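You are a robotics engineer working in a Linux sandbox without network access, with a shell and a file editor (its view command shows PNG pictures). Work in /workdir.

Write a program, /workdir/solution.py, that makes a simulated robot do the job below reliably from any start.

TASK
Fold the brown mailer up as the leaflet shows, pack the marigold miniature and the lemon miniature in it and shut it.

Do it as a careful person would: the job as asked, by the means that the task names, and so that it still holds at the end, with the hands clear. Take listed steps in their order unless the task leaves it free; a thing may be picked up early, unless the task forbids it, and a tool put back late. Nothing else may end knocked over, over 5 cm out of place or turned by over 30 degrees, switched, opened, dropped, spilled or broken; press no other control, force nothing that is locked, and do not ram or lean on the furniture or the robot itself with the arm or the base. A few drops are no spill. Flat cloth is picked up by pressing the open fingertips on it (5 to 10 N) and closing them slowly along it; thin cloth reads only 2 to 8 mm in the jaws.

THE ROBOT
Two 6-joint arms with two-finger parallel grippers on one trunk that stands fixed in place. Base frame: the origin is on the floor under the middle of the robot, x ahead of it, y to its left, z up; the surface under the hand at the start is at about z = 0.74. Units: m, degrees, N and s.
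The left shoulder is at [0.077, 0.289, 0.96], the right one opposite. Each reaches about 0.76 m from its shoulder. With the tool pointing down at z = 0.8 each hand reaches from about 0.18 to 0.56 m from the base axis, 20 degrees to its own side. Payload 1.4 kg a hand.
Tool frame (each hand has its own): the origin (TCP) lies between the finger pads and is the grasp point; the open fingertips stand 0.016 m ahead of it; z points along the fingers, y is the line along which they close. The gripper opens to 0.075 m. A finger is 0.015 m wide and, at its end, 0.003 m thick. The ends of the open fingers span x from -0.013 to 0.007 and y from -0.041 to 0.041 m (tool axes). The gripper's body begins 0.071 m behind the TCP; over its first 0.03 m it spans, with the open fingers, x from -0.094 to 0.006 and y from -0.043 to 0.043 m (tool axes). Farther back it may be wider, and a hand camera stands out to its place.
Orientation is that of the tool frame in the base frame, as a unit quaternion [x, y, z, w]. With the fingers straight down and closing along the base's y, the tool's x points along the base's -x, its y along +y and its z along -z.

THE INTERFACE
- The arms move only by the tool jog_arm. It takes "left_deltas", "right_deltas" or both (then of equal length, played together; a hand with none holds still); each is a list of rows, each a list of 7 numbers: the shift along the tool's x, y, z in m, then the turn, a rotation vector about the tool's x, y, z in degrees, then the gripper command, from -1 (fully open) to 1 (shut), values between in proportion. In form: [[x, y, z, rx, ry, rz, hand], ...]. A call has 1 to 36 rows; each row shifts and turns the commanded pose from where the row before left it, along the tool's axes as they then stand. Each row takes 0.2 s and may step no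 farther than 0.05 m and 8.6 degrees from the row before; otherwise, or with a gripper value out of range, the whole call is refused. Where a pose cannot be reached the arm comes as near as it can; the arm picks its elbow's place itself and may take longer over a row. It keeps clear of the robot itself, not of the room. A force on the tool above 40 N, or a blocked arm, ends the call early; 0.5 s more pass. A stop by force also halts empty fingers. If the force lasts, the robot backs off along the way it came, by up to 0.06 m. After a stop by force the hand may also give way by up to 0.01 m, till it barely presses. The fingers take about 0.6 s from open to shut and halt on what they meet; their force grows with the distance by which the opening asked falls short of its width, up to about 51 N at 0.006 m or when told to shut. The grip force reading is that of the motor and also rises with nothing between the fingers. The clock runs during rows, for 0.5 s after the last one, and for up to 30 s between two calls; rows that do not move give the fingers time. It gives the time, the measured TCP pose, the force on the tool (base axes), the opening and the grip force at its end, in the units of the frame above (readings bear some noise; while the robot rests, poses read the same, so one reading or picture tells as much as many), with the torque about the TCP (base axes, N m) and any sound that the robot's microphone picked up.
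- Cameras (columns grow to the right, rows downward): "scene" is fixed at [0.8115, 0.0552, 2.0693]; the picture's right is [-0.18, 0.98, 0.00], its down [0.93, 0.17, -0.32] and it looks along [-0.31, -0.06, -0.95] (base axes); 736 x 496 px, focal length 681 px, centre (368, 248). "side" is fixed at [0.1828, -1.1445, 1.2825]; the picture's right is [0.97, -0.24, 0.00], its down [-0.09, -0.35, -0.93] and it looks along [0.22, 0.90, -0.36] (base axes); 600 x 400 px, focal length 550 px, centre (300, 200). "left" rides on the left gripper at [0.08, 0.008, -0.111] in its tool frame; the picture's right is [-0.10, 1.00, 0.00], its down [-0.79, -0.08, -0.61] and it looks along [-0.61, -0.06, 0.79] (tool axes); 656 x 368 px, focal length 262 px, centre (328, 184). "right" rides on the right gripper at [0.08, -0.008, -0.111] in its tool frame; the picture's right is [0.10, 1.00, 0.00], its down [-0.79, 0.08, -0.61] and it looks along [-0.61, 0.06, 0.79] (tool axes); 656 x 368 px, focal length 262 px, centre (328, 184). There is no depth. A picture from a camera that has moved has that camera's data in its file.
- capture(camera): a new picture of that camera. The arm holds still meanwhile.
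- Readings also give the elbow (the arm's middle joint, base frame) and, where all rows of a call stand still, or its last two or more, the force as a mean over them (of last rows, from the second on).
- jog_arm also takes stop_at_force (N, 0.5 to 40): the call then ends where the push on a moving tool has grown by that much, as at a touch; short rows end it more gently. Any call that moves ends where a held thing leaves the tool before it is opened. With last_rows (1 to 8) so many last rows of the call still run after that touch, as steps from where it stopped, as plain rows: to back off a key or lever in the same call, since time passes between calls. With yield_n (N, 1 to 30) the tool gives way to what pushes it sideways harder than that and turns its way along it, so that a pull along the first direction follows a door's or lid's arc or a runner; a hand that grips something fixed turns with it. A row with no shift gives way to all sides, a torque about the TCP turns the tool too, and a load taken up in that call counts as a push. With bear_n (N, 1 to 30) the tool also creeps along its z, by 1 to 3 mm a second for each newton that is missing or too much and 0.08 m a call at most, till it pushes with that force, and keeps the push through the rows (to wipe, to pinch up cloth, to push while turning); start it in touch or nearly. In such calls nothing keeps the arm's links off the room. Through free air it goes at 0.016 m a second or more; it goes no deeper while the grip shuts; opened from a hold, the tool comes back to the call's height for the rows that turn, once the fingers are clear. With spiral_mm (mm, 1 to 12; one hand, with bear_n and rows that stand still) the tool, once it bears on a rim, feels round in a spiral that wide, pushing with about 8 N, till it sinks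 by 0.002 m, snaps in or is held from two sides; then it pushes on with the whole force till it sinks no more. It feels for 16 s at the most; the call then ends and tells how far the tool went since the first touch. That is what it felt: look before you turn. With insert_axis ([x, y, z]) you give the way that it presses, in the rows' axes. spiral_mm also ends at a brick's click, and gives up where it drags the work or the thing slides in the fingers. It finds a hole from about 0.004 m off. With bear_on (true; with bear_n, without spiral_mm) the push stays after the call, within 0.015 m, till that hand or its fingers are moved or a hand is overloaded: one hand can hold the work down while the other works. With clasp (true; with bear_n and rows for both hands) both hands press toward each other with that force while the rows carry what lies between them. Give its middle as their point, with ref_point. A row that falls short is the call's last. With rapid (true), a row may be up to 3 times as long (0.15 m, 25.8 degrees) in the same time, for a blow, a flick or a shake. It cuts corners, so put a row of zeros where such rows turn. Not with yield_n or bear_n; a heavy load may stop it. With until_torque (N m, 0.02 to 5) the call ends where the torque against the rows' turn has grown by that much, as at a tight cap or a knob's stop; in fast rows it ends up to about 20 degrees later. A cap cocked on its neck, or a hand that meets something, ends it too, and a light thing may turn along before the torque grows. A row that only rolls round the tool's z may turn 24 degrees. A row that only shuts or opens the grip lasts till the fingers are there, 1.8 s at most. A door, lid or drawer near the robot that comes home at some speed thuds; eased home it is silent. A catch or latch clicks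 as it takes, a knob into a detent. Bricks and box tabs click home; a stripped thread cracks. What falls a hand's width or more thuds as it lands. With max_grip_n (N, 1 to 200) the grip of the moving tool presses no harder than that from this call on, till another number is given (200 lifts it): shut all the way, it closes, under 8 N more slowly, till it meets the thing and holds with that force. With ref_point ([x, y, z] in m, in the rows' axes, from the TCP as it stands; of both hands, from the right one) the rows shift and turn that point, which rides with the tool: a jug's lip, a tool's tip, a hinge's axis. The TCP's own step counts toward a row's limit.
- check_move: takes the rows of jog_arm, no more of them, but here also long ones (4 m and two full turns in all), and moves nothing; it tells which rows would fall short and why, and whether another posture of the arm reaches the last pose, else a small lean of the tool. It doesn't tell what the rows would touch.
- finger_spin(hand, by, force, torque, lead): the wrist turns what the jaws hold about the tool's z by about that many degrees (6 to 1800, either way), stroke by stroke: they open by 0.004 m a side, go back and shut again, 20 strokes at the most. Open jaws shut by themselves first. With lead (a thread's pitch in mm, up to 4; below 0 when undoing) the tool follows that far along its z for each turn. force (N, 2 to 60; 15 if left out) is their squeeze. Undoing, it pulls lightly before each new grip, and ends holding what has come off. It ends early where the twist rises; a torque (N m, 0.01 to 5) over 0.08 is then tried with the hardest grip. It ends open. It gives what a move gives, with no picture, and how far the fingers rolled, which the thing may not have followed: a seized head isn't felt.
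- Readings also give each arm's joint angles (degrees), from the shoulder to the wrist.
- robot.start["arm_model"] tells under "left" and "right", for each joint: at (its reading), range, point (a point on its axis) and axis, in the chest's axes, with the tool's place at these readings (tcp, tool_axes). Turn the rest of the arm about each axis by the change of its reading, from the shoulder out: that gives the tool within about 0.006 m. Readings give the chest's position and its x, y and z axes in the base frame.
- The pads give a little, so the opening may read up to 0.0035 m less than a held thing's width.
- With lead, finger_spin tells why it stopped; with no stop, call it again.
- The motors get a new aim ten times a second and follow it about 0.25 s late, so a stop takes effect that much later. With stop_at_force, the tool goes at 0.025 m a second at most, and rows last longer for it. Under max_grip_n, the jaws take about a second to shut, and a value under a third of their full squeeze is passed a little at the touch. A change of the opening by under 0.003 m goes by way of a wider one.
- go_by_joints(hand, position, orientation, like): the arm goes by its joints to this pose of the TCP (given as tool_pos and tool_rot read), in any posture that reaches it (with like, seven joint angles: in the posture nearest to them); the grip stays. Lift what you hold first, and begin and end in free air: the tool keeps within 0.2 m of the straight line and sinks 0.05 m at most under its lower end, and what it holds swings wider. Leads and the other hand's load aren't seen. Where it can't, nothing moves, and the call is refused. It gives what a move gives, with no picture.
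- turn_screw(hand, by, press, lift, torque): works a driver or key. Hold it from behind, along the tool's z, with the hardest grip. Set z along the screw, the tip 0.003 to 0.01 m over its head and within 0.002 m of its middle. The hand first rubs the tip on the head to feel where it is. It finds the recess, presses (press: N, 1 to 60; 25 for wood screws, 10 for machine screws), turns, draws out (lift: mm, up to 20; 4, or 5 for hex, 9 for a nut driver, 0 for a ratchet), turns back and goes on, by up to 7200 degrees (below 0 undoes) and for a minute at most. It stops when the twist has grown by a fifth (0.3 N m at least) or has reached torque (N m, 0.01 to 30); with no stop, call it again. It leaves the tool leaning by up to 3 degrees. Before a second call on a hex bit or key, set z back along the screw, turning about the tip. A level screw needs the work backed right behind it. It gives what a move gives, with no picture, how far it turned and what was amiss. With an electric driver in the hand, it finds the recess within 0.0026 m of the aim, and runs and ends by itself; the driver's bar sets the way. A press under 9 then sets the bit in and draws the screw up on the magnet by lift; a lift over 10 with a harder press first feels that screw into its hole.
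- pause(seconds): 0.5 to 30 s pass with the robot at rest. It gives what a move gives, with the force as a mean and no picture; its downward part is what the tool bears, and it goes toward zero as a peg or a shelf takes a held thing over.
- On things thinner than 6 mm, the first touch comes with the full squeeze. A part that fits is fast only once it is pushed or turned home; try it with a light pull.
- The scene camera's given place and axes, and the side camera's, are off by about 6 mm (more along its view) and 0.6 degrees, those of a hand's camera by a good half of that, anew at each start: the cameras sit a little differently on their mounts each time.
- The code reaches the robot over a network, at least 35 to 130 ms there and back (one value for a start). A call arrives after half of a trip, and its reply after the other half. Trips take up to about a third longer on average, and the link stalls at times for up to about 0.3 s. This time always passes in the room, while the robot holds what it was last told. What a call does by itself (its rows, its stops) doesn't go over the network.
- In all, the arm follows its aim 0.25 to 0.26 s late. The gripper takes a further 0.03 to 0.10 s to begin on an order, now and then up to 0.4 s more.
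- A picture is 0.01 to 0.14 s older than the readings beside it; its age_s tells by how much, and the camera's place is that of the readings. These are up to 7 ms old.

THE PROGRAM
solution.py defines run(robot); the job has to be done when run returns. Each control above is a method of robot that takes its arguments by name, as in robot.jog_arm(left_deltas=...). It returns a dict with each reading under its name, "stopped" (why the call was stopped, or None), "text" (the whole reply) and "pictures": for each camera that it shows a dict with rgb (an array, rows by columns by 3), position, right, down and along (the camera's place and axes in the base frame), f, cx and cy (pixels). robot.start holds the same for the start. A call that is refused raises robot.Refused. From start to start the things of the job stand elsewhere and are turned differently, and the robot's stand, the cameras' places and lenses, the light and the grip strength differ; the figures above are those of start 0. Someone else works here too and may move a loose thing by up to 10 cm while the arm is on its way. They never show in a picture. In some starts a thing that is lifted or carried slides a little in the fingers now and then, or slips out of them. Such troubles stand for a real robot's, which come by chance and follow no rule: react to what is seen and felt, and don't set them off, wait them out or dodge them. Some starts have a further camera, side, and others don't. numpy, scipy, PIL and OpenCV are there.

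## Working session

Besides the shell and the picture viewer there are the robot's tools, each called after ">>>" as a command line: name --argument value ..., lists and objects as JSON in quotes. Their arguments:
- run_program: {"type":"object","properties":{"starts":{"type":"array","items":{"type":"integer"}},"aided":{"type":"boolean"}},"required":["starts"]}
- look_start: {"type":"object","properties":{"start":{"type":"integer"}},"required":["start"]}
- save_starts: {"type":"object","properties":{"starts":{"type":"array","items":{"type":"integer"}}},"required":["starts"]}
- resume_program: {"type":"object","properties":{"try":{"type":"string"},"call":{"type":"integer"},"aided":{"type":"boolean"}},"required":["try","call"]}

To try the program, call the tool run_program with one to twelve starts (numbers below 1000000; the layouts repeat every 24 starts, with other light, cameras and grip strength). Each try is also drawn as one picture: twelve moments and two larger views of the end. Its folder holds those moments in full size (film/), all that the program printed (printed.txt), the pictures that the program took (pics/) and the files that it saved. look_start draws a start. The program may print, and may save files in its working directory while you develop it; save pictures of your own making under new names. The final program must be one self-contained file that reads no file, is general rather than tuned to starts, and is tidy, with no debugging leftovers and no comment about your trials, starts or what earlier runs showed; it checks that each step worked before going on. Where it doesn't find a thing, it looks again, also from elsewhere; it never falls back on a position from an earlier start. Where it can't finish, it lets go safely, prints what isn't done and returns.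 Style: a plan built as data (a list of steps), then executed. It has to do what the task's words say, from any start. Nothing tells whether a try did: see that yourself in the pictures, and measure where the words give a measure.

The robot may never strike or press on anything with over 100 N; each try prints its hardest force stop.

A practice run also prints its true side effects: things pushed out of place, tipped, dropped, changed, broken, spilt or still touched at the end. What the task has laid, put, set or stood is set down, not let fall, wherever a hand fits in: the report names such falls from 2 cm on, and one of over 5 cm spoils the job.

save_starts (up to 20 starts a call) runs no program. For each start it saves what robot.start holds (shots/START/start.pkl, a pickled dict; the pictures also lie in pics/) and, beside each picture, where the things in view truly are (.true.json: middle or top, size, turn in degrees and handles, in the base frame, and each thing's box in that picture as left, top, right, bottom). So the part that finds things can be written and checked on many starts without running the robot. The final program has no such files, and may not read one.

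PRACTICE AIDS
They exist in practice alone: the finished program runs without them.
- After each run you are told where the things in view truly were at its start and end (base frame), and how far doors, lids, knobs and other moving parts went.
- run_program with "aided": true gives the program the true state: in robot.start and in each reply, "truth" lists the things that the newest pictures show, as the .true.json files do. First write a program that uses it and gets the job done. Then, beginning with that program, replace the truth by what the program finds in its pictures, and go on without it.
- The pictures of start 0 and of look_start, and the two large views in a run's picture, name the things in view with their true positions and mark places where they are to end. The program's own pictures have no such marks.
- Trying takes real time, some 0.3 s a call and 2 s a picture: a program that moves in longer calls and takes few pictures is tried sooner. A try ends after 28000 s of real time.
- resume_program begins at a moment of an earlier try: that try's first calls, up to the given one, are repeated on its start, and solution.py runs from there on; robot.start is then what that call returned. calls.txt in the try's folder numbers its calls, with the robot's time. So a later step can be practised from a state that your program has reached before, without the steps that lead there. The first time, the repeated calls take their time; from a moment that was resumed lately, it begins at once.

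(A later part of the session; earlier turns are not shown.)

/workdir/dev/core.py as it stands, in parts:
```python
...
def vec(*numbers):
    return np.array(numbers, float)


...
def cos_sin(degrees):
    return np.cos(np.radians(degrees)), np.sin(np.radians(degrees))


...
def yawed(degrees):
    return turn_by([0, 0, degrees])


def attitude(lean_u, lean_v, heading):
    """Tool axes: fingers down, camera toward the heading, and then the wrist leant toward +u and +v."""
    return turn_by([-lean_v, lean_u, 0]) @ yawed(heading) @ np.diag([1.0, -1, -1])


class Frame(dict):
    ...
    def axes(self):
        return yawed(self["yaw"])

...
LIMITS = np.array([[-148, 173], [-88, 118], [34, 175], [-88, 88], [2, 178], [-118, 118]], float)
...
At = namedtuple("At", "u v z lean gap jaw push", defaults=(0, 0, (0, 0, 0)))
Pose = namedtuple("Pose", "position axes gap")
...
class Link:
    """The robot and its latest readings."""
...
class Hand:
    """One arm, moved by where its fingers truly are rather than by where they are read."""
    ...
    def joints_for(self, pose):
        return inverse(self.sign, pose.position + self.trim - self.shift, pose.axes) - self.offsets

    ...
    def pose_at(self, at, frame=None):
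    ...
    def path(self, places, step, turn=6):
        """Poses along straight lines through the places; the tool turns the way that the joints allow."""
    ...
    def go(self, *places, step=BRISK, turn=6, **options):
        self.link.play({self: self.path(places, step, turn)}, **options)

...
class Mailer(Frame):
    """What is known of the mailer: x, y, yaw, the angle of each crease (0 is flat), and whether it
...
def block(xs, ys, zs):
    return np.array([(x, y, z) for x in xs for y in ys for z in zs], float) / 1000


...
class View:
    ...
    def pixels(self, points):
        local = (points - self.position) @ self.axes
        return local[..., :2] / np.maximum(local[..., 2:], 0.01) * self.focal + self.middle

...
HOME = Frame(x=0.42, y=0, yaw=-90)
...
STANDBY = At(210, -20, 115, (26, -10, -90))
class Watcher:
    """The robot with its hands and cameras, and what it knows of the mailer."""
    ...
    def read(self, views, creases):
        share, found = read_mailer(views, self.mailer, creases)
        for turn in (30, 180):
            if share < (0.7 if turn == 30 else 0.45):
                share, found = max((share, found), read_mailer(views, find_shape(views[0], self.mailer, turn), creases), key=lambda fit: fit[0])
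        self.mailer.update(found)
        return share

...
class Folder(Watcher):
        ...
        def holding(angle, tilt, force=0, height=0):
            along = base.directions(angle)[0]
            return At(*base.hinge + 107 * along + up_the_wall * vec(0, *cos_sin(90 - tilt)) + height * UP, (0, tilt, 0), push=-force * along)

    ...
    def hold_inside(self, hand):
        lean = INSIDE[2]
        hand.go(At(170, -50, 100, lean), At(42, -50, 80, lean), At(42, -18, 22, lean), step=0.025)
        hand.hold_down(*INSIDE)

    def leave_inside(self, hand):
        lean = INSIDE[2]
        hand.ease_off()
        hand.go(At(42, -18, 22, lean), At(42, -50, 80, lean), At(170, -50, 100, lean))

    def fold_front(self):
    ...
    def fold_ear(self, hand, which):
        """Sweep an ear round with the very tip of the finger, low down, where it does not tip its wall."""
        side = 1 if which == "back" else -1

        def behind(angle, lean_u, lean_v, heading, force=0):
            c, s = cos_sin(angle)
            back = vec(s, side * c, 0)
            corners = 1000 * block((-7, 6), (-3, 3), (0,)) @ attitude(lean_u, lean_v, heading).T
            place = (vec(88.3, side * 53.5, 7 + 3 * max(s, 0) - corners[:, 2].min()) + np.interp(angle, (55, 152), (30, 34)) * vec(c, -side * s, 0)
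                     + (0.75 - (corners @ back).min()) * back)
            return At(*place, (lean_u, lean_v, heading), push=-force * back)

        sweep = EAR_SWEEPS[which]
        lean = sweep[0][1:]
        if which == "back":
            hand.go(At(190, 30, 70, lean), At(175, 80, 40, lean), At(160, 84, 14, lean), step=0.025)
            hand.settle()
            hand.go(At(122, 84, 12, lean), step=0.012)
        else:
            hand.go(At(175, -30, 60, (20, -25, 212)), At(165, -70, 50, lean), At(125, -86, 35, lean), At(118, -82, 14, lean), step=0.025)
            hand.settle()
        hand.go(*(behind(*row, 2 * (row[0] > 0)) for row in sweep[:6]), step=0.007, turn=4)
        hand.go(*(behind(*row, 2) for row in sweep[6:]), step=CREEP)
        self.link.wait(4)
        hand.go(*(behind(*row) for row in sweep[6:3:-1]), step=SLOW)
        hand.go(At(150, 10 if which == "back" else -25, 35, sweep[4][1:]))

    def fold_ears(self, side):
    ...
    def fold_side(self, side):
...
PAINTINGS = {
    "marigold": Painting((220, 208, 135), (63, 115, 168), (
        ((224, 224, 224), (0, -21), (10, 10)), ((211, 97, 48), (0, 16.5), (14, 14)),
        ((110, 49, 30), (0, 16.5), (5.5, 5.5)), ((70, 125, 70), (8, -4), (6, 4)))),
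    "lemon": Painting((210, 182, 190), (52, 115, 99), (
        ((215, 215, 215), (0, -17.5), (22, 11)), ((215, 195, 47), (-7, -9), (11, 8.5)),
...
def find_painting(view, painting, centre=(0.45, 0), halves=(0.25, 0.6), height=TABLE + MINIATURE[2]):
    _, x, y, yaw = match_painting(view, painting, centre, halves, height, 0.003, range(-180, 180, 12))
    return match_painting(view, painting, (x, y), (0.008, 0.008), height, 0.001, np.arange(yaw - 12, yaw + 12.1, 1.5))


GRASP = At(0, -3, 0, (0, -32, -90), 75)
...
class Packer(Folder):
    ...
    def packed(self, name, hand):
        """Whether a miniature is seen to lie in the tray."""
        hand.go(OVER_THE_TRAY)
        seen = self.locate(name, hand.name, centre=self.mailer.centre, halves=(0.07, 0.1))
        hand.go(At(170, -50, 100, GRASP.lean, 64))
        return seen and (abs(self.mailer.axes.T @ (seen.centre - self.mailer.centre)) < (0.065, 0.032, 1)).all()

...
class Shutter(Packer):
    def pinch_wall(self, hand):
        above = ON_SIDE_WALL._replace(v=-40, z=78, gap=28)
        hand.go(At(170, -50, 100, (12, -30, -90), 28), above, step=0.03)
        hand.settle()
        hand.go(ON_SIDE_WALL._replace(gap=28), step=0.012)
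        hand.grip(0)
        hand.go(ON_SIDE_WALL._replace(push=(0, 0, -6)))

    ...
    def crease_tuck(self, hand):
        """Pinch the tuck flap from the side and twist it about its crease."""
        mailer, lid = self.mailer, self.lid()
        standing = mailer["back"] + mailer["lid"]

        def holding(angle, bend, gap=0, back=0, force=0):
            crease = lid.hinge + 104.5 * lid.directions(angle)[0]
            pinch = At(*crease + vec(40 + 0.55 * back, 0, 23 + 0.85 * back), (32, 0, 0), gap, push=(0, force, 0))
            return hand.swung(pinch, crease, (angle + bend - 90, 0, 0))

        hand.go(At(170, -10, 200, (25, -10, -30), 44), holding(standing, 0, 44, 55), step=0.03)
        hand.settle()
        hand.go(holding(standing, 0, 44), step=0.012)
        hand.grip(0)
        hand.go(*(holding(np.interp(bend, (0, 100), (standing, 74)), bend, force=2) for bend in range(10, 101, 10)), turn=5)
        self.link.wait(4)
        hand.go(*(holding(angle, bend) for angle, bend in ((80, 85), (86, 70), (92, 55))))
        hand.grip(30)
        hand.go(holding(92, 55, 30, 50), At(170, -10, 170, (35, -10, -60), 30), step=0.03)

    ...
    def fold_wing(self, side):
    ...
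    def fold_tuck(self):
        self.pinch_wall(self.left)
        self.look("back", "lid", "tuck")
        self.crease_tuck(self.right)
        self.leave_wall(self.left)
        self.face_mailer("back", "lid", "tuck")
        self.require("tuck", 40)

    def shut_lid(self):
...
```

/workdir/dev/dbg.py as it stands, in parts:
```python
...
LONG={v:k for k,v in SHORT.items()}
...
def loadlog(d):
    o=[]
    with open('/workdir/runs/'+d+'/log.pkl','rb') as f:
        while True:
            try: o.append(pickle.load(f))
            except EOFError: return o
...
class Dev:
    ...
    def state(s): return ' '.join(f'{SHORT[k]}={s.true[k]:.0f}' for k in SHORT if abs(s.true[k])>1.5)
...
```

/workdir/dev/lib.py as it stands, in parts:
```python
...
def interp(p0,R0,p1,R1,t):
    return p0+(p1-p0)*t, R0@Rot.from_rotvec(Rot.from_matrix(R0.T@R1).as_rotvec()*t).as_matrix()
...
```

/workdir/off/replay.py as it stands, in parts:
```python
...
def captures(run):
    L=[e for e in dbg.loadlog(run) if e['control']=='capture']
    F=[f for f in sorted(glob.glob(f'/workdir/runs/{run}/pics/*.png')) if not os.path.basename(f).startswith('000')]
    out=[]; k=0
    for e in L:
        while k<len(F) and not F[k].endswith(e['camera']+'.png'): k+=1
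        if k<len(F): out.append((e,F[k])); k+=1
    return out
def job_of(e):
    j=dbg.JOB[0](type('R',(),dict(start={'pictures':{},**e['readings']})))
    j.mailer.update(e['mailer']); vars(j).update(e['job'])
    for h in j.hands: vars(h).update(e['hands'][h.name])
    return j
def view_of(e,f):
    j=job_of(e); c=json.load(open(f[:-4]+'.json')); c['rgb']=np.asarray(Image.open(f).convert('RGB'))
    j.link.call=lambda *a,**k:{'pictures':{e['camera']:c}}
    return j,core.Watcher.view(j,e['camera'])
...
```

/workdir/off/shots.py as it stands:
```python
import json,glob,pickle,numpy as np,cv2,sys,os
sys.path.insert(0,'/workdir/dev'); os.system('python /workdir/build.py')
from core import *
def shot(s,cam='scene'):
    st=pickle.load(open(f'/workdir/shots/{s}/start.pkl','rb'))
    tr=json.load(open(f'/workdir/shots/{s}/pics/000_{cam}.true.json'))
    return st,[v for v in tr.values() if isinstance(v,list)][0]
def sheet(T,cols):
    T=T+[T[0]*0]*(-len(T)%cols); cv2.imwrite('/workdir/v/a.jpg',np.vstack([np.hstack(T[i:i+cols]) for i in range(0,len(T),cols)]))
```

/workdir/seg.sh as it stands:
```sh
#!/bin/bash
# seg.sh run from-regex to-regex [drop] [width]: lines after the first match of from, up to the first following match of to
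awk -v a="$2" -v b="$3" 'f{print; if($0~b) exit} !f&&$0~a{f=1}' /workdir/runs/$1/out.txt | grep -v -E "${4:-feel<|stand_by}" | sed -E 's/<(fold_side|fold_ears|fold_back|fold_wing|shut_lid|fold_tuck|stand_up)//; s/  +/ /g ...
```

```bash
cd /workdir; cat > off/reach.py <<'E'
"joint margins of every move, over logged calibrations and box offsets"
import sys; sys.path.insert(0,'/workdir/off')
from replay import *
import collections,itertools
cals=[[e for e in dbg.loadlog(f'073_start{s}') if e['control']=='cal'][0] for s in (0,1,2,3,5,7,9,10,15,16)]
worst=collections.defaultdict(list); state={}
def line():
    f=sys._getframe(); o=[]
    while f:
        if f.f_code.co_filename.endswith('core.py') and f.f_code.co_name not in('play','go','together','sweep','<genexpr>','<listcomp>','grip','hold_down','ease_off'): o.append(f'{f.f_code.co_name}:{f.f_lineno}')
        f=f.f_back
    return o[0]
def play(self,paths,**k):
    for h,poses in paths.items():
        Q=np.array([h.joints_for(p) for p in poses]); M=np.minimum(Q-LIMITS[:,0],LIMITS[:,1]-Q); i,j=np.unravel_index(M.argmin(),M.shape)
        worst[line()].append((M.min(),f'q{j+1}={Q[i,j]:.0f} row{i+1}/{len(poses)} {h.name} {state["tag"]}')); h.wanted=poses[-1]; h.gap=poses[-1].gap
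Link.play=play; Link.wait=lambda *a:0; Hand.settle=Hand.check_pinch=lambda s:0; Hand.pose=property(lambda s:s.__dict__.get('wanted') or Pose(vec(0.3,0.4*s.sign,0.95),attitude(0,0,180),0))
def feel(s,u,v,lean,gap=0,level=0): s.go(At(u,v,level,lean,gap)); return level
Hand.feel=feel
Watcher.look=lambda *a,**k:0; Watcher.require=lambda *a:0; Packer.check_hold=lambda *a:0
def audit(offs,stages):
    for c,(dx,dy,dyaw) in itertools.product(range(len(cals)),offs):
        j=job_of(cals[c]); state['tag']=f'cal{c} {dx,dy,dyaw}'
        for st,ang in stages:
            j.mailer.update(Mailer({dbg.LONG[k]:v for k,v in ang.items()}),x=X+dx/1000,y=dy/1000,yaw=-90+dyaw)
            for h in j.hands: h.wanted=h.pose_at(STANDBY,HOME)
            try: eval(st)
            except Trouble as t: pass
X=float(sys.argv[1]); d=eval(sys.argv[2]); S=[('j.fold_front()',dict(B=72,F=52))]
for s in('left','right'): S+=[(f'j.fold_ears("{s}")',dict(B=72,F=86)),(f'j.fold_side("{s}")',dict(B=72,F=78)),(f'j.fold_wing("{s}")',dict(B=86,F=86))]
S+=[('j.fold_tuck()',dict(B=86)),('j.shut_lid()',dict(B=86,T=52))]
if __name__=='__main__':
    audit([(0,0,0)]+([(d[0],0,0),(-d[0],0,0),(0,d[0],d[1]),(0,d[0],-d[1]),(0,-d[0],d[1]),(0,-d[0],-d[1])] if d[0] else []),S)
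    for k,v in sorted(worst.items(),key=lambda kv:min(kv[1])):
        if min(v)[0]<float(sys.argv[3]): print('%-22s %5.1f %s'%(k,*min(v)))
E
python off/reach.py 0.435 0,0 10; echo; python off/reach.py 0.41 0,0 10; python - <<'E'
import sys; sys.path.insert(0,'/workdir/off')
from replay import *
e,f=[c for c in captures('073_start9') if c[0]['n']==510][0]; j,v=view_of(e,f); print(find_painting(v,PAINTINGS['marigold'],centre=j.mailer.centre,halves=(0.07,0.1)),j.mailer.centre); cv2.imwrite('/workdir/v/a.jpg',v.rgb[...,::-1])
E
```

```text
crease_tuck:1385       -20.6 q3=13 row1/5 right cal3 (0, 0, 0)
crease_tuck:1383       -20.6 q3=13 row16/16 right cal3 (0, 0, 0)
crease_tuck:1386       -20.0 q3=14 row1/4 right cal7 (0, 0, 0)
fold_ear:1046           -9.0 q3=25 row13/13 right cal8 (0, 0, 0)
fold_ear:1048           -7.7 q3=26 row1/4 right cal8 (0, 0, 0)
crease_tuck:1387        -6.4 q3=28 row1/21 right cal8 (0, 0, 0)
nudge_back:1075         -5.3 q3=29 row8/12 right cal8 (0, 0, 0)
fold_ear:1052            1.2 q3=35 row1/23 right cal8 (0, 0, 0)
tuck_in:1466             3.5 q3=37 row18/18 right cal5 (0, 0, 0)
back_up:1431             5.4 q3=39 row7/13 left cal2 (0, 0, 0)
leave_back:1439          5.4 q3=39 row9/14 left cal2 (0, 0, 0)
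tuck_in:1468             6.5 q3=41 row1/4 right cal5 (0, 0, 0)
crease_tuck:1389         7.5 q4=-80 row1/6 right cal4 (0, 0, 0)

crease_tuck:1383       -19.9 q3=14 row16/16 right cal5 (0, 0, 0)
crease_tuck:1385       -10.4 q3=24 row1/5 right cal8 (0, 0, 0)
crease_tuck:1387        -5.1 q4=-93 row21/21 right cal4 (0, 0, 0)
crease_tuck:1389         4.7 q4=-83 row1/6 right cal4 (0, 0, 0)
crease_tuck:1386         7.1 q3=41 row1/4 right cal8 (0, 0, 0)
fold_ear:1050            8.0 q3=167 row9/12 right cal4 (0, 0, 0)
(np.float32(0.65568304), np.float64(0.4099339232597928), np.float64(0.0371847287328342), np.float64(-88.5)) [0.41 0.   0.74]
```

View /workdir/v/a.jpg

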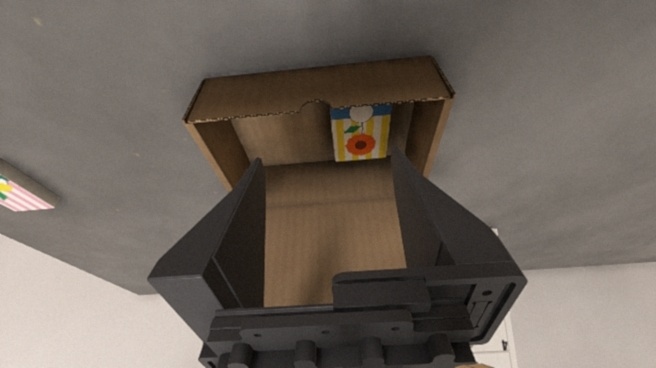

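```bash
cd /workdir; ls dev; grep -n -i "shelf\|trunk\|gap\b" dev/sim.py | head -20; grep -n "def report" -A22 dev/sim.py; cat off/clr.py | head -40
```

```text
__pycache__
core.py
dbg.py
lib.py
mot.py
mot_old.py
probe_ears.py
sim.py
vis.py
55:        s.mx=np.zeros(len(s.K)); s.th0=np.zeros(len(s.K)); s.ratio=0.53*(1+e*rng.uniform(-.05,.05)); s.cmd={}; s.g={}; s.touch={}; s.gap=(9,''); s.snaps=[]; s.marg=(999,)
83:    def hands_gap(s):
99:            g=s.hands_gap(); s.gap=min(s.gap,g) if s.gap[1] else g
115:        o=' '.join(f'{k}={v:.0f}' for k,v in s.touch.items())+f' | gap{s.gap[0]}{" "+s.gap[1] if s.gap[0]<25 else ""} lim{s.marg[:2] if s.marg[0]>15 else s.marg}'; s.touch={}; s.gap=(9,''); s.marg=(999,); return o
114:    def report(s):
115-        o=' '.join(f'{k}={v:.0f}' for k,v in s.touch.items())+f' | gap{s.gap[0]}{" "+s.gap[1] if s.gap[0]<25 else ""} lim{s.marg[:2] if s.marg[0]>15 else s.marg}'; s.touch={}; s.gap=(9,''); s.marg=(999,); return o
116-    def shapes(s):
117-        from scipy.spatial import ConvexHull
118-        m,d=s.m,s.d; out=[]
119-        for i in range(m.ngeom):
120-            g=m.geom(i); t=g.type[0]; z=g.size
121-            if t==0 or g.name[2:] in('upper',): continue
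122-            if t==7: k=g.dataid[0]; V=m.mesh_vert[m.mesh_vertadr[k]:m.mesh_vertadr[k]+m.mesh_vertnum[k]]
123-            elif t==6: V=A([[a,b,c] for a in(-1,1) for b in(-1,1) for c in(-1,1)])*z
124-            else: V=A([[z[0]*np.cos(a),z[0]*np.sin(a),c*z[1]] for a in np.arange(10)*0.628 for c in(-1,1)])
125-            V=V@d.geom_xmat[i].reshape(3,3).T+d.geom_xpos[i]; H=ConvexHull(V)
126-            out.append((V,H.simplices,H.equations[:,:3],(150,90,80) if g.name[:2]=='l.' else (80,130,80) if g.name[:2]=='r.' else (200,200,255) if g.name[0]=='m' else (110,170,220)))
127-        return out
128-    def shot(s,tag=''): s.snaps.append((tag,s.shapes(),s.d.body('base').xpos.copy()))
129-    def sheet(s,path='/workdir/v/a.jpg',views=((-25,35),),cols=4,size=360,span=0.46,only=None):
130-        T=[]
131-        for tag,sh,c in (s.snaps if only is None else [s.snaps[i] for i in only]):
132-            for az,el in views:
133-                a,e=np.radians([az,el]); al=A([np.cos(a)*np.cos(e),-np.sin(a)*np.cos(e),-np.sin(e)]); rt=unit(np.cross(al,[0,0,1])); dn=np.cross(al,rt)
134-                im=np.full((size,size,3),235,'u1'); Z=np.full((size,size),9.0)
135-                for V,S,N,col in sh:
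136-                    Q=(V-c-[0.02,0,0.06])@np.c_[rt,dn,al]; px=Q[:,:2]*size/span+size/2
import sys; sys.path.insert(0,'/workdir/dev'); sys.path.insert(0,'/workdir/off')
from sim import *
from mot import *
import itertools
from blk import Q
class C:
    def __init__(s,x=0.41,y=0,yaw=-90,**ang):
        s.K=K=Fake(c=(x,y),yaw=yaw); s.m=Q(x); s.m.c[1]=y; s.m.B=Rz(yaw); s.set(**ang); K.d.qpos[:3]=[x,y,0.74075]
    def set(s,**ang):
        for k,a in ang.items(): s.K.d.joint(k).qpos[0]=np.radians(a)
    def put(s,h,wp):
        p,R,g=s.m.W(h,*wp); K=s.K; q,mg=ik(h,p,R); s.q=q.copy(); q[4]-=90; K.d.qpos[K.aq[h]]=np.radians(q)
        for k in(1,-1): K.d.joint(f'{h}f{k}').qpos[0]=0.0375*(1-g)/2
        mujoco.mj_kinematics(K.m,K.d); return mg
    def dist(s,h,panels,parts=('slab','motor','cam','stalk','j4','j5','fore','fing1','fing-1')):
        K=s.K; return min((round(1000*(mujoco.mj_geomDistance(K.m,K.d,K.m.geom(h[0]+'.'+a).id,K.m.geom(b).id,0.06,None) or 0.06)),a,b) for a in parts for b in panels)
```

```bash
cd /workdir; cat > /tmp/a.py <<'E'
import sys; sys.path.insert(0,'/workdir/off')
from replay import *
ims=[]
for s,cam in ((0,'scene'),(9,'scene'),(0,'side'),(3,'side')):
    e,f=[c for c in captures(f'073_start{s}') if c[0]['camera']==cam and c[0]['n']>40][0]; j,v=view_of(e,f); im=cv2.convertScaleAbs(v.rgb[...,::-1],alpha=1.6); print(v.position)
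    for x,z,col in ((0.16,0.90,(0,255,0)),(0.20,0.90,(0,0,255)),(0.20,0.86,(255,0,0)),(0.16,0.86,(0,255,255))):
        for y in np.arange(-0.5,0.51,0.1): cv2.circle(im,tuple(np.round(v.pixels(vec(x,y,z))).astype(int)),1,col,-1)
    ims.append(cv2.resize(im,(736,496)))
cv2.imwrite('/workdir/v/a.jpg',np.vstack([np.hstack(ims[:2]),np.hstack(ims[2:])]))
E
python /tmp/a.py
```

```text
[0.813 0.054 2.08 ]
[ 0.148 -0.121  1.798]
[ 0.2   -1.126  1.282]
[0.222 0.806 1.062]
```

View /workdir/v/a.jpg

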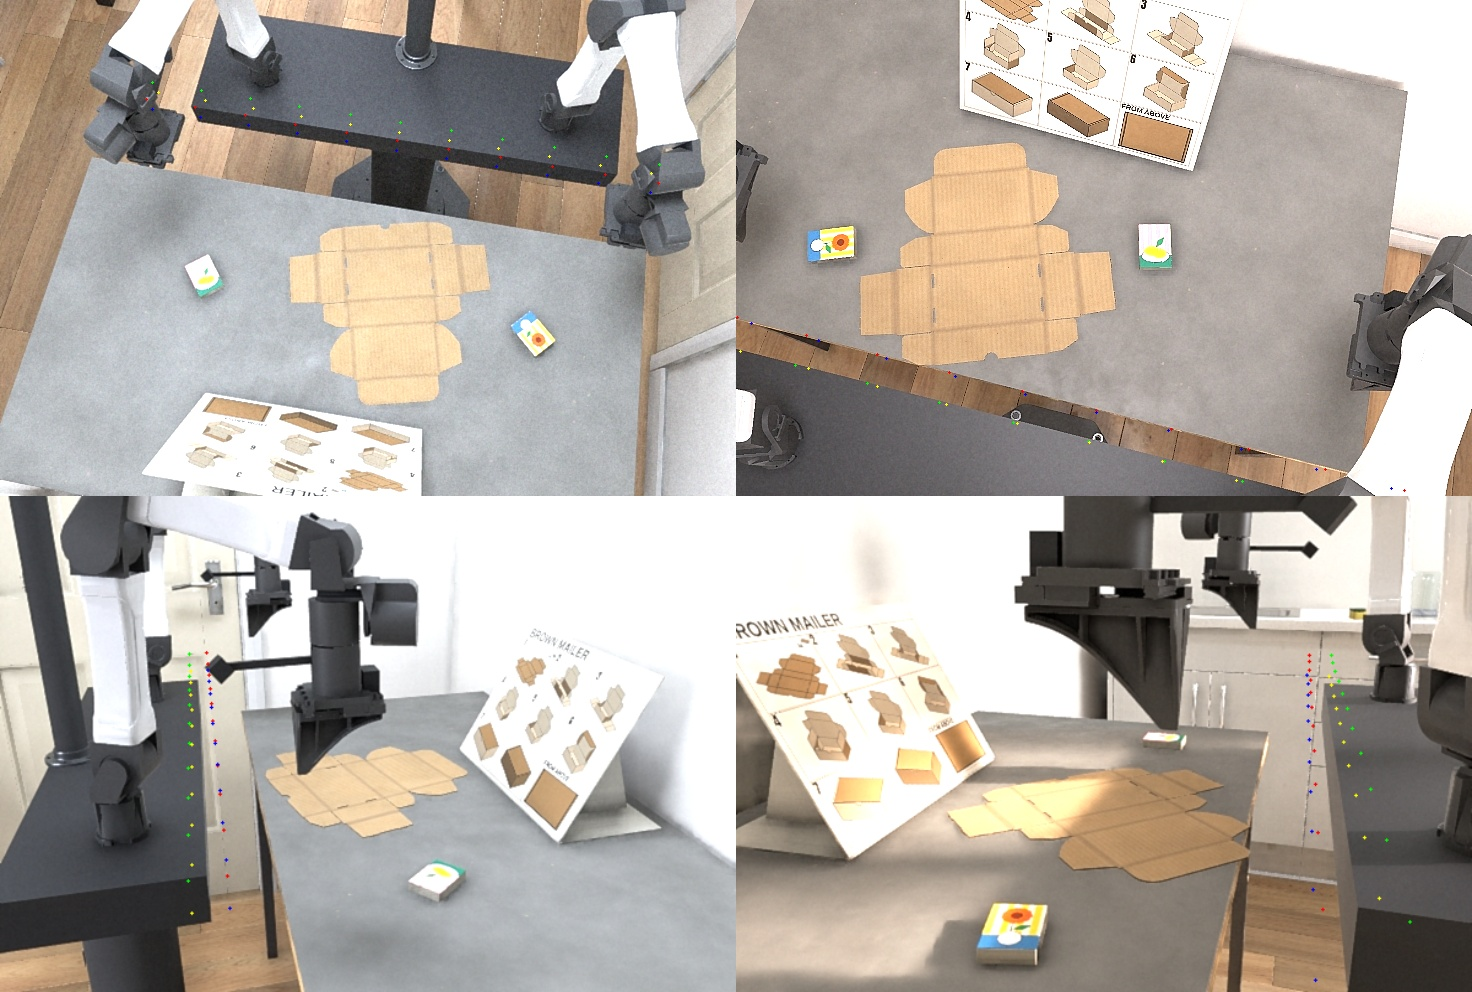

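```bash
cd /workdir; python - <<'E'
p='off/reach.py'; s=open(p).read()
s=s.replace("""        worst[line()].append((M.min(),f'q{j+1}={Q[i,j]:.0f} row{i+1}/{len(poses)} {h.name} {state["tag"]}')); h.wanted""","""        worst[line()].append((M.min(),f'q{j+1}={Q[i,j]:.0f} row{i+1}/{len(poses)} {h.name} {state["tag"]}'))
        def far(p):
            R=p.axes; w=p.position-h.shift-R@LINKS[5]-vec(0.06,h.sign*0.3,0.96); l=yawed(-np.degrees(np.arctan2(w[1],w[0])))@R; c,s_=cos_sin(np.degrees(np.arctan2(l[0,2],l[2,2]))); return 1000*(0.5085-np.hypot(np.hypot(*w[:2])-0.02-0.0733*s_,w[2]-0.0733*c))
        F=[far(p) for p in poses]; reach[line()].append((min(F),f'row{np.argmin(F)+1}/{len(poses)} {h.name} {state["tag"]}'))
        C=[1000*np.maximum(X_[:,0]-0.18,X_[:,2]-0.89).min() for p in poses for X_ in [BODY@p.axes.T+p.position]]; shelf[line()].append((min(C),f'row{np.argmin(C)+1}/{len(poses)} {h.name} {state["tag"]}')); h.wanted""")
s=s.replace("worst=collections.defaultdict(list);","worst,reach,shelf=(collections.defaultdict(list) for _ in range(3)); BODY=np.vstack([*HAND_PARTS,block((75,100),(-14,14),(-105,-132))]);")
s=s[:s.index("    for k,v in sorted(worst")]+"""    for name,D,lim in (('joint',worst,5),('reach',reach,float(sys.argv[3])),('shelf',shelf,float(sys.argv[3]))):
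        for k,v in sorted(D.items(),key=lambda kv:min(kv[1])):
            if min(v)[0]<lim and not(name=='joint' and 'q3=' in min(v)[1] and 'q3=1' not in min(v)[1][:4]+'x'*(min(v)[1][5]==' ')  ) and not (name=='joint' and min(v)[1][:3]=='q3=' and float(min(v)[1].split()[0][3:])<90): print(name,'%-22s %5.1f %s'%(k,*min(v)))
"""
s=s.replace("S+=[('j.fold_tuck()',dict(B=86))","S+=[('j.packed(\"lemon\",j.right)',dict(B=86)),('j.fold_tuck()',dict(B=86))").replace("Packer.check_hold=lambda *a:0","Packer.check_hold=Packer.locate=lambda *a,**k:0")
open(p,'w').write(s)
E
python off/reach.py 0.41 0,0 28
```

```text
joint crease_tuck:1387        -5.1 q4=-93 row21/21 right cal4 (0, 0, 0)
joint crease_tuck:1389         4.7 q4=-83 row1/6 right cal4 (0, 0, 0)
reach crease_tuck:1383        -9.6 row16/16 right cal8 (0, 0, 0)
reach crease_tuck:1385        -6.0 row1/5 right cal8 (0, 0, 0)
reach crease_tuck:1386         6.5 row1/4 right cal8 (0, 0, 0)
reach crease_tuck:1387        17.4 row1/21 right cal8 (0, 0, 0)
reach fold_ear:1046           19.6 row13/13 right cal8 (0, 0, 0)
reach fold_ear:1048           20.2 row1/4 right cal8 (0, 0, 0)
reach nudge_back:1075         21.0 row8/12 right cal8 (0, 0, 0)
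reach tuck_in:1466            21.6 row18/18 right cal5 (0, 0, 0)
reach tuck_in:1468            24.6 row1/4 right cal5 (0, 0, 0)
reach fold_ear:1052           26.0 row1/23 right cal8 (0, 0, 0)
shelf fold_ear:1050            1.3 row11/12 left cal2 (0, 0, 0)
shelf fold_ear:1052           10.1 row3/18 right cal8 (0, 0, 0)
shelf hold_inside:1004        16.5 row11/14 right cal9 (0, 0, 0)
shelf leave_inside:1010       16.5 row5/12 right cal9 (0, 0, 0)
shelf pinch_wall:1359         21.0 row6/8 right cal8 (0, 0, 0)
shelf leave_wall:1368         21.2 row6/8 right cal8 (0, 0, 0)
shelf packed:1335             22.5 row9/9 right cal1 (0, 0, 0)
shelf pinch_wall:1361         24.5 row1/5 right cal8 (0, 0, 0)
shelf pinch_wall:1363         24.8 row1/1 right cal8 (0, 0, 0)
```

```bash
cd /workdir; for s in 16 0 9 3; do ./seg.sh 073_start$s "3 fold_back" "4 stand_up" "zzz" 150; done; grep -h "^== .*[0-9] " runs/073_start{9,5,16}/out.txt | cut -c1-60
```

```text
[134 212s] tip_back: box(0 0 0 t84) l(24 32 188.4) F(6 4 -2) o75.0
[135 214s] tip_back: box(0 0 0 t84) l(24 40 127.7) F(7 4 -0) o75.0
[136 216s] grip<tip_back: B=100 box(-0 -38 0 t102) l(23 40 127.5) F(3 2 -0) o1.0
[137 220s] tip_back: F=90 B=71 box(-1 5 -0 t2) l(23 -52 25.4) F(0 1 3) o1.0
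[138 226s] carry_home<tip_back: box(19 11 -90 t1) l(34 30 23.6) F(-4 -6 -1) o1.0
[139 227s] carry_home<tip_back: box(-3 5 -0 t0) l(22 -49 22.6) F(6 -5 2) o1.0
[140 229s] grip<carry_home: F=52 box(-3 20 -0 t0) l(22 -49 22.4) F(0 -2 2) o74.6
[141 230s] carry_home<tip_back: box(-3 20 -0 t0) l(24 -65 78.4) F(-6 5 -0) o74.6
[142 234s] stand_by<carry_home: box(-3 20 -0 t0) l(212 -11 113.5) F(1 6 -0) r(211 -10 115.0) F(-1 6 -1)
[143 235s] stand_by<face_mailer: box(-3 20 -0 t0) l(210 -11 114.3) F(-0 6 -1) r(211 -10 115.0) F(-1 5 -1)
== [147] 4 stand_up (0.430 0.003 -90) F=53 B=72 m(-462 123 8 y155 t0) l(363 27 8 y-180 t0) real 523s
[151 252s] tip_back: box(0 0 0 t83) l(23 28 187.1) F(7 2 -2) o75.0
[152 254s] tip_back: box(0 0 0 t83) l(24 37 129.1) F(-0 1 3) o75.0
[153 256s] grip<tip_back: F=8 B=95 box(1 -30 1 t95) l(23 38 127.4) F(-2 -1 2) o1.1
[154 260s] tip_back: F=90 B=71 rbe=0 box(-1 2 -0 t2) l(25 -52 26.1) F(1 2 3) o1.1
[155 264s] carry_home<tip_back: box(10 7 -83 t1) l(46 24 25.3) F(-6 -5 0) o1.1
[156 265s] carry_home<tip_back: box(-1 2 0 t1) l(23 -51 23.2) F(-1 -1 2) o1.1
[157 267s] grip<carry_home: F=51 box(-1 19 0 t0) l(24 -52 22.7) F(-3 1 0) o75.0
[158 268s] carry_home<tip_back: box(-1 19 0 t0) l(25 -67 80.1) F(-2 2 -3) o75.0
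[159 273s] stand_by<carry_home: box(-1 19 0 t0) l(211 -14 115.1) F(-0 6 -0) r(210 -9 114.4) F(-0 -0 -2)
[160 273s] stand_by<face_mailer: box(-1 19 0 t0) l(210 -12 115.4) F(1 6 -0) r(210 -9 114.4) F(-2 0 -1)
== [164] 4 stand_up (0.429 0.001 -90) F=53 B=72 L=7 m(-395 29 8 y1 t0) l(342 64 8 y-141 t0) real 613s
[177 281s] tip_back: box(0 0 0 t82) l(27 28 188.5) F(8 3 -2) o74.9
[178 283s] tip_back: box(0 0 0 t82) l(23 35 126.6) F(1 2 3) o74.9
[179 285s] grip<tip_back: F=19 box(-1 -9 0 t84) l(23 36 124.9) F(-7 -3 6) o1.2
[180 289s] tip_back: F=90 B=71 rbe=0 box(-1 6 -1 t1) l(24 -52 23.4) F(0 1 3) o1.2
[181 293s] carry_home<tip_back: box(17 12 -87 t1) l(37 29 21.7) F(-5 -6 0) o1.2
[182 294s] carry_home<tip_back: box(-1 5 -1 t1) l(22 -47 21.1) F(4 -3 3) o1.2
[183 296s] grip<carry_home: F=51 box(-0 22 -1 t0) l(22 -48 20.9) F(1 -0 2) o74.9
[184 298s] carry_home<tip_back: box(-0 22 -1 t0) l(23 -65 78.4) F(-5 5 -2) o74.9
[185 302s] stand_by<carry_home: L=1 box(-0 22 -1 t0) l(211 -9 115.4) F(-0 7 -0) r(208 -8 116.4) F(-0 4 0)
[186 302s] stand_by<face_mailer: box(-0 22 -1 t0) l(210 -9 116.0) F(0 5 0) r(208 -8 116.4) F(-1 4 -0)
== [190] 4 stand_up (0.432 0.000 -91) F=52 B=73 m(-439 22 8 y1 t0) l(361 24 8 y1 t0) real 690s
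[135 213s] tip_back: box(0 0 0 t82) l(23 26 187.2) F(6 4 -2) o75.0
[136 215s] tip_back: box(0 0 0 t82) l(25 38 125.7) F(5 4 -1) o75.0
[137 217s] grip<tip_back: F=-0 B=100 box(1 -45 0 t104) l(23 37 125.7) F(-0 1 1) o1.1
[138 222s] tip_back: F=90 B=71 box(-1 3 -0 t2) l(25 -52 23.2) F(6 7 2) o1.1
[139 228s] carry_home<tip_back: box(33 9 -91 t1) l(20 32 23.2) F(-5 -6 -1) o1.1
[140 229s] carry_home<tip_back: box(-2 3 -0 t1) l(23 -51 21.5) F(-5 5 2) o1.1
[141 230s] grip<carry_home: F=52 box(-1 20 -1 t0) l(23 -51 21.1) F(0 -0 0) o75.0
[142 232s] carry_home<tip_back: box(-1 20 -1 t0) l(24 -67 80.1) F(-5 5 -1) o75.0
[143 236s] stand_by<carry_home: box(-1 20 -1 t0) l(211 -13 115.1) F(1 7 -0) r(208 -8 115.3) F(-0 7 -1)
[144 237s] stand_by<face_mailer: box(-1 20 -1 t0) l(210 -11 116.2) F(2 6 -1) r(208 -8 115.3) F(0 6 -2)
== [148] 4 stand_up (0.430 0.001 -91) F=52 B=72 L=3 m(-338 9 8 y-74 t0) l(360 28 8 y2 t0) real 524s
== [41] 0 calibrate_all  (0.345 0.119 -70) rt=2 m(-238 104 8
== [64] 1 set_aside marigold (0.345 0.119 -70) ro=-6 rt=18 m
== [88] 2 set_aside lemon (0.345 0.119 -70) rt=2 m(-261 219 
== [176] 3 fold_back  (0.396 -0.009 -3) B=82 L=4 rbe=-3 m(39
== [190] 4 stand_up  (0.432 0.000 -91) F=52 B=73 m(-439 22 8
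== [212] 5 fold_front  (0.435 0.000 -90) F=88 B=72 L=2 lfe=-
== [243] 6 fold_ears right (0.435 0.000 -90) F=78 B=69 L=2 l
== [274] 7 fold_ears left (0.435 0.000 -90) F=77 B=70 L=4 lf
== [343] 8 fold_side left (0.435 0.001 -90) F=86 B=84 L=5 lf
== [481] 9 fold_side right (0.410 0.000 -90) F=92 B=85 L=5 l
== [548] 10 pack marigold (0.230 0.001 -74) F=91 B=85 L=8 lf
== [551] let_go (0.230 0.001 -74) F=91 B=85 L=8 lfe=90 lbe=8
== [555] look (0.230 0.001 -74) F=91 B=85 L=8 lfe=90 lbe=89 
== [41] 0 calibrate_all  (0.458 0.097 -106)  m(-268 54 8 y98
== [42] 1 set_aside marigold (0.458 0.097 -106)  m(-284 58 8
== [66] 2 set_aside lemon (0.458 0.097 -106)  m(-284 58 8 y9
== [134] 3 fold_back  (0.390 0.009 -176) B=83 L=4 lbe=-3 m(-
== [148] 4 stand_up  (0.428 0.002 -91) F=51 B=73 L=3 m(-355 
== [169] 5 fold_front  (0.429 0.001 -90) F=88 B=73 L=3 lfe=-
== [201] 6 fold_ears right (0.431 0.000 -90) F=79 B=71 L=4 l
== [232] 7 fold_ears left (0.432 0.000 -90) F=78 B=71 L=5 lf
== [298] 8 fold_side left (0.433 0.000 -90) F=88 B=86 L=4 lf
== [369] 9 fold_side right (0.447 0.013 -97) F=91 B=91 L=5 l
== [372] let_go (0.447 0.013 -97) F=91 B=92 L=4 lfe=90 lbe=9
== [376] look (0.447 0.013 -97) F=91 B=92 L=4 lfe=90 lbe=90 
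== [41] 0 calibrate_all  (0.487 0.092 14)  m(147 339 8 y51 t
== [42] 1 set_aside marigold (0.487 0.092 14)  m(154 345 8 y
== [66] 2 set_aside lemon (0.487 0.092 14)  m(154 345 8 y51 
== [133] 3 fold_back  (0.394 -0.006 1) B=84 m(168 468 8 y64 
== [147] 4 stand_up  (0.430 0.003 -90) F=53 B=72 m(-462 123 
== [169] 5 fold_front  (0.431 0.003 -90) F=86 B=72 lfe=-6 rf
== [201] 6 fold_ears right (0.433 0.000 -90) F=78 B=69 lfe=-
== [232] 7 fold_ears left (0.434 0.000 -90) F=78 B=70 lfe=88
== [299] 8 fold_side left (0.434 0.000 -90) F=86 B=85 lfe=89
== [366] 9 fold_side right (0.435 0.000 -90) F=91 B=91 lfe=9
== [418] 10 pack marigold (0.432 0.004 -92) F=91 B=91 lfe=90
== [451] 11 pack lemon (0.431 0.002 -91) F=91 B=91 lfe=90 lb
== [483] 12 fold_wing left (0.425 -0.002 -88) F=91 B=90 lfe=
== [515] 13 fold_wing right (0.420 0.010 -91) F=91 B=90 lfe=
== [538] 14 fold_tuck  (0.418 0.016 -93) F=91 B=89 T=52 lfe=
== [579] 15 shut_lid  (0.409 0.014 -95) F=90 B=90 L=92 T=88 
== [582] let_go (0.409 0.014 -95) F=90 B=90 L=92 T=88 lfe=90
== [586] look (0.409 0.014 -95) F=90 B=90 L=92 T=88 lfe=90 l
```

```bash
cd /workdir; python - <<'E'
p='src/5_fold.py'; s=open(p).read()
s=s.replace("hand.go(At(170, -50, 100, lean), At(42, -50, 80, lean), At(42, -18, 22, lean), step=0.025)","hand.go(At(170, -30, 100, lean), At(42, -28, 80, lean), At(42, -14, 22, lean), step=0.025)")
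s=s.replace("hand.go(At(42, -18, 22, lean), At(42, -50, 80, lean), At(170, -50, 100, lean))","hand.go(At(42, -14, 22, lean), At(42, -28, 80, lean), At(170, -30, 100, lean))")
s=s.replace("At(165, -70, 50, lean), At(125, -86, 35, lean), At(118, -82, 14, lean)","At(165, -66, 50, lean), At(130, -80, 30, (6, -32, 210)), At(118, -80, 14, (2, -36, 210))")
open(p,'w').write(s)
p='src/6_pack.py'; s=open(p).read()
s=s.replace("At(170, -50, 100, GRASP.lean, 64)","At(170, -30, 100, GRASP.lean, 64)"); open(p,'w').write(s)
p='src/7_lid.py'; s=open(p).read()
s=s.replace("v=-40, z=78, gap=28","v=-32, z=78, gap=28").replace("At(170, -50, 100, (12, -30, -90), 28)","At(170, -35, 100, (12, -30, -90), 28)")
s=s.replace("holding(standing, 0, 44, 55), step=0.03)","holding(standing, 14, 44, 48), step=0.03)").replace("hand.go(holding(standing, 0, 44), step=0.012)","hand.go(holding(standing, 14, 44), step=0.012)").replace("for bend in range(10, 101, 10))","for bend in range(20, 101, 10))").replace("np.interp(bend, (0, 100), (standing, 74))","np.interp(bend, (20, 100), (standing, 72))")
open(p,'w').write(s)
E
python build.py; python off/reach.py 0.415 0,0 28; for l in 38 44; do sed -i "s/(32, 0, 0), gap, push=(0, force, 0)/($l, 0, 0), gap, push=(0, force, 0)/" dev/core.py; echo $l; python off/reach.py 0.415 0,0 28 | grep crease_tuck; python build.py; done
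```

```text
joint crease_tuck:1387         0.0 q4=-88 row18/18 right cal4 (0, 0, 0)
reach fold_ear:1046           14.6 row13/13 right cal8 (0, 0, 0)
reach fold_ear:1048           15.2 row1/4 right cal8 (0, 0, 0)
reach nudge_back:1075         16.1 row8/12 right cal8 (0, 0, 0)
reach tuck_in:1466            17.9 row18/18 right cal5 (0, 0, 0)
reach tuck_in:1468            20.9 row1/4 right cal5 (0, 0, 0)
reach fold_ear:1052           21.0 row1/23 right cal8 (0, 0, 0)
reach back_up:1431            24.7 row7/13 left cal2 (0, 0, 0)
reach leave_back:1439         24.7 row9/14 left cal2 (0, 0, 0)
shelf fold_ear:1052           10.4 row2/18 left cal0 (0, 0, 0)
shelf fold_ear:1050           16.9 row12/12 left cal6 (0, 0, 0)
38
joint crease_tuck:1387         0.0 q4=-88 row18/18 right cal4 (0, 0, 0)
44
joint crease_tuck:1387         0.0 q4=-88 row18/18 right cal4 (0, 0, 0)
```

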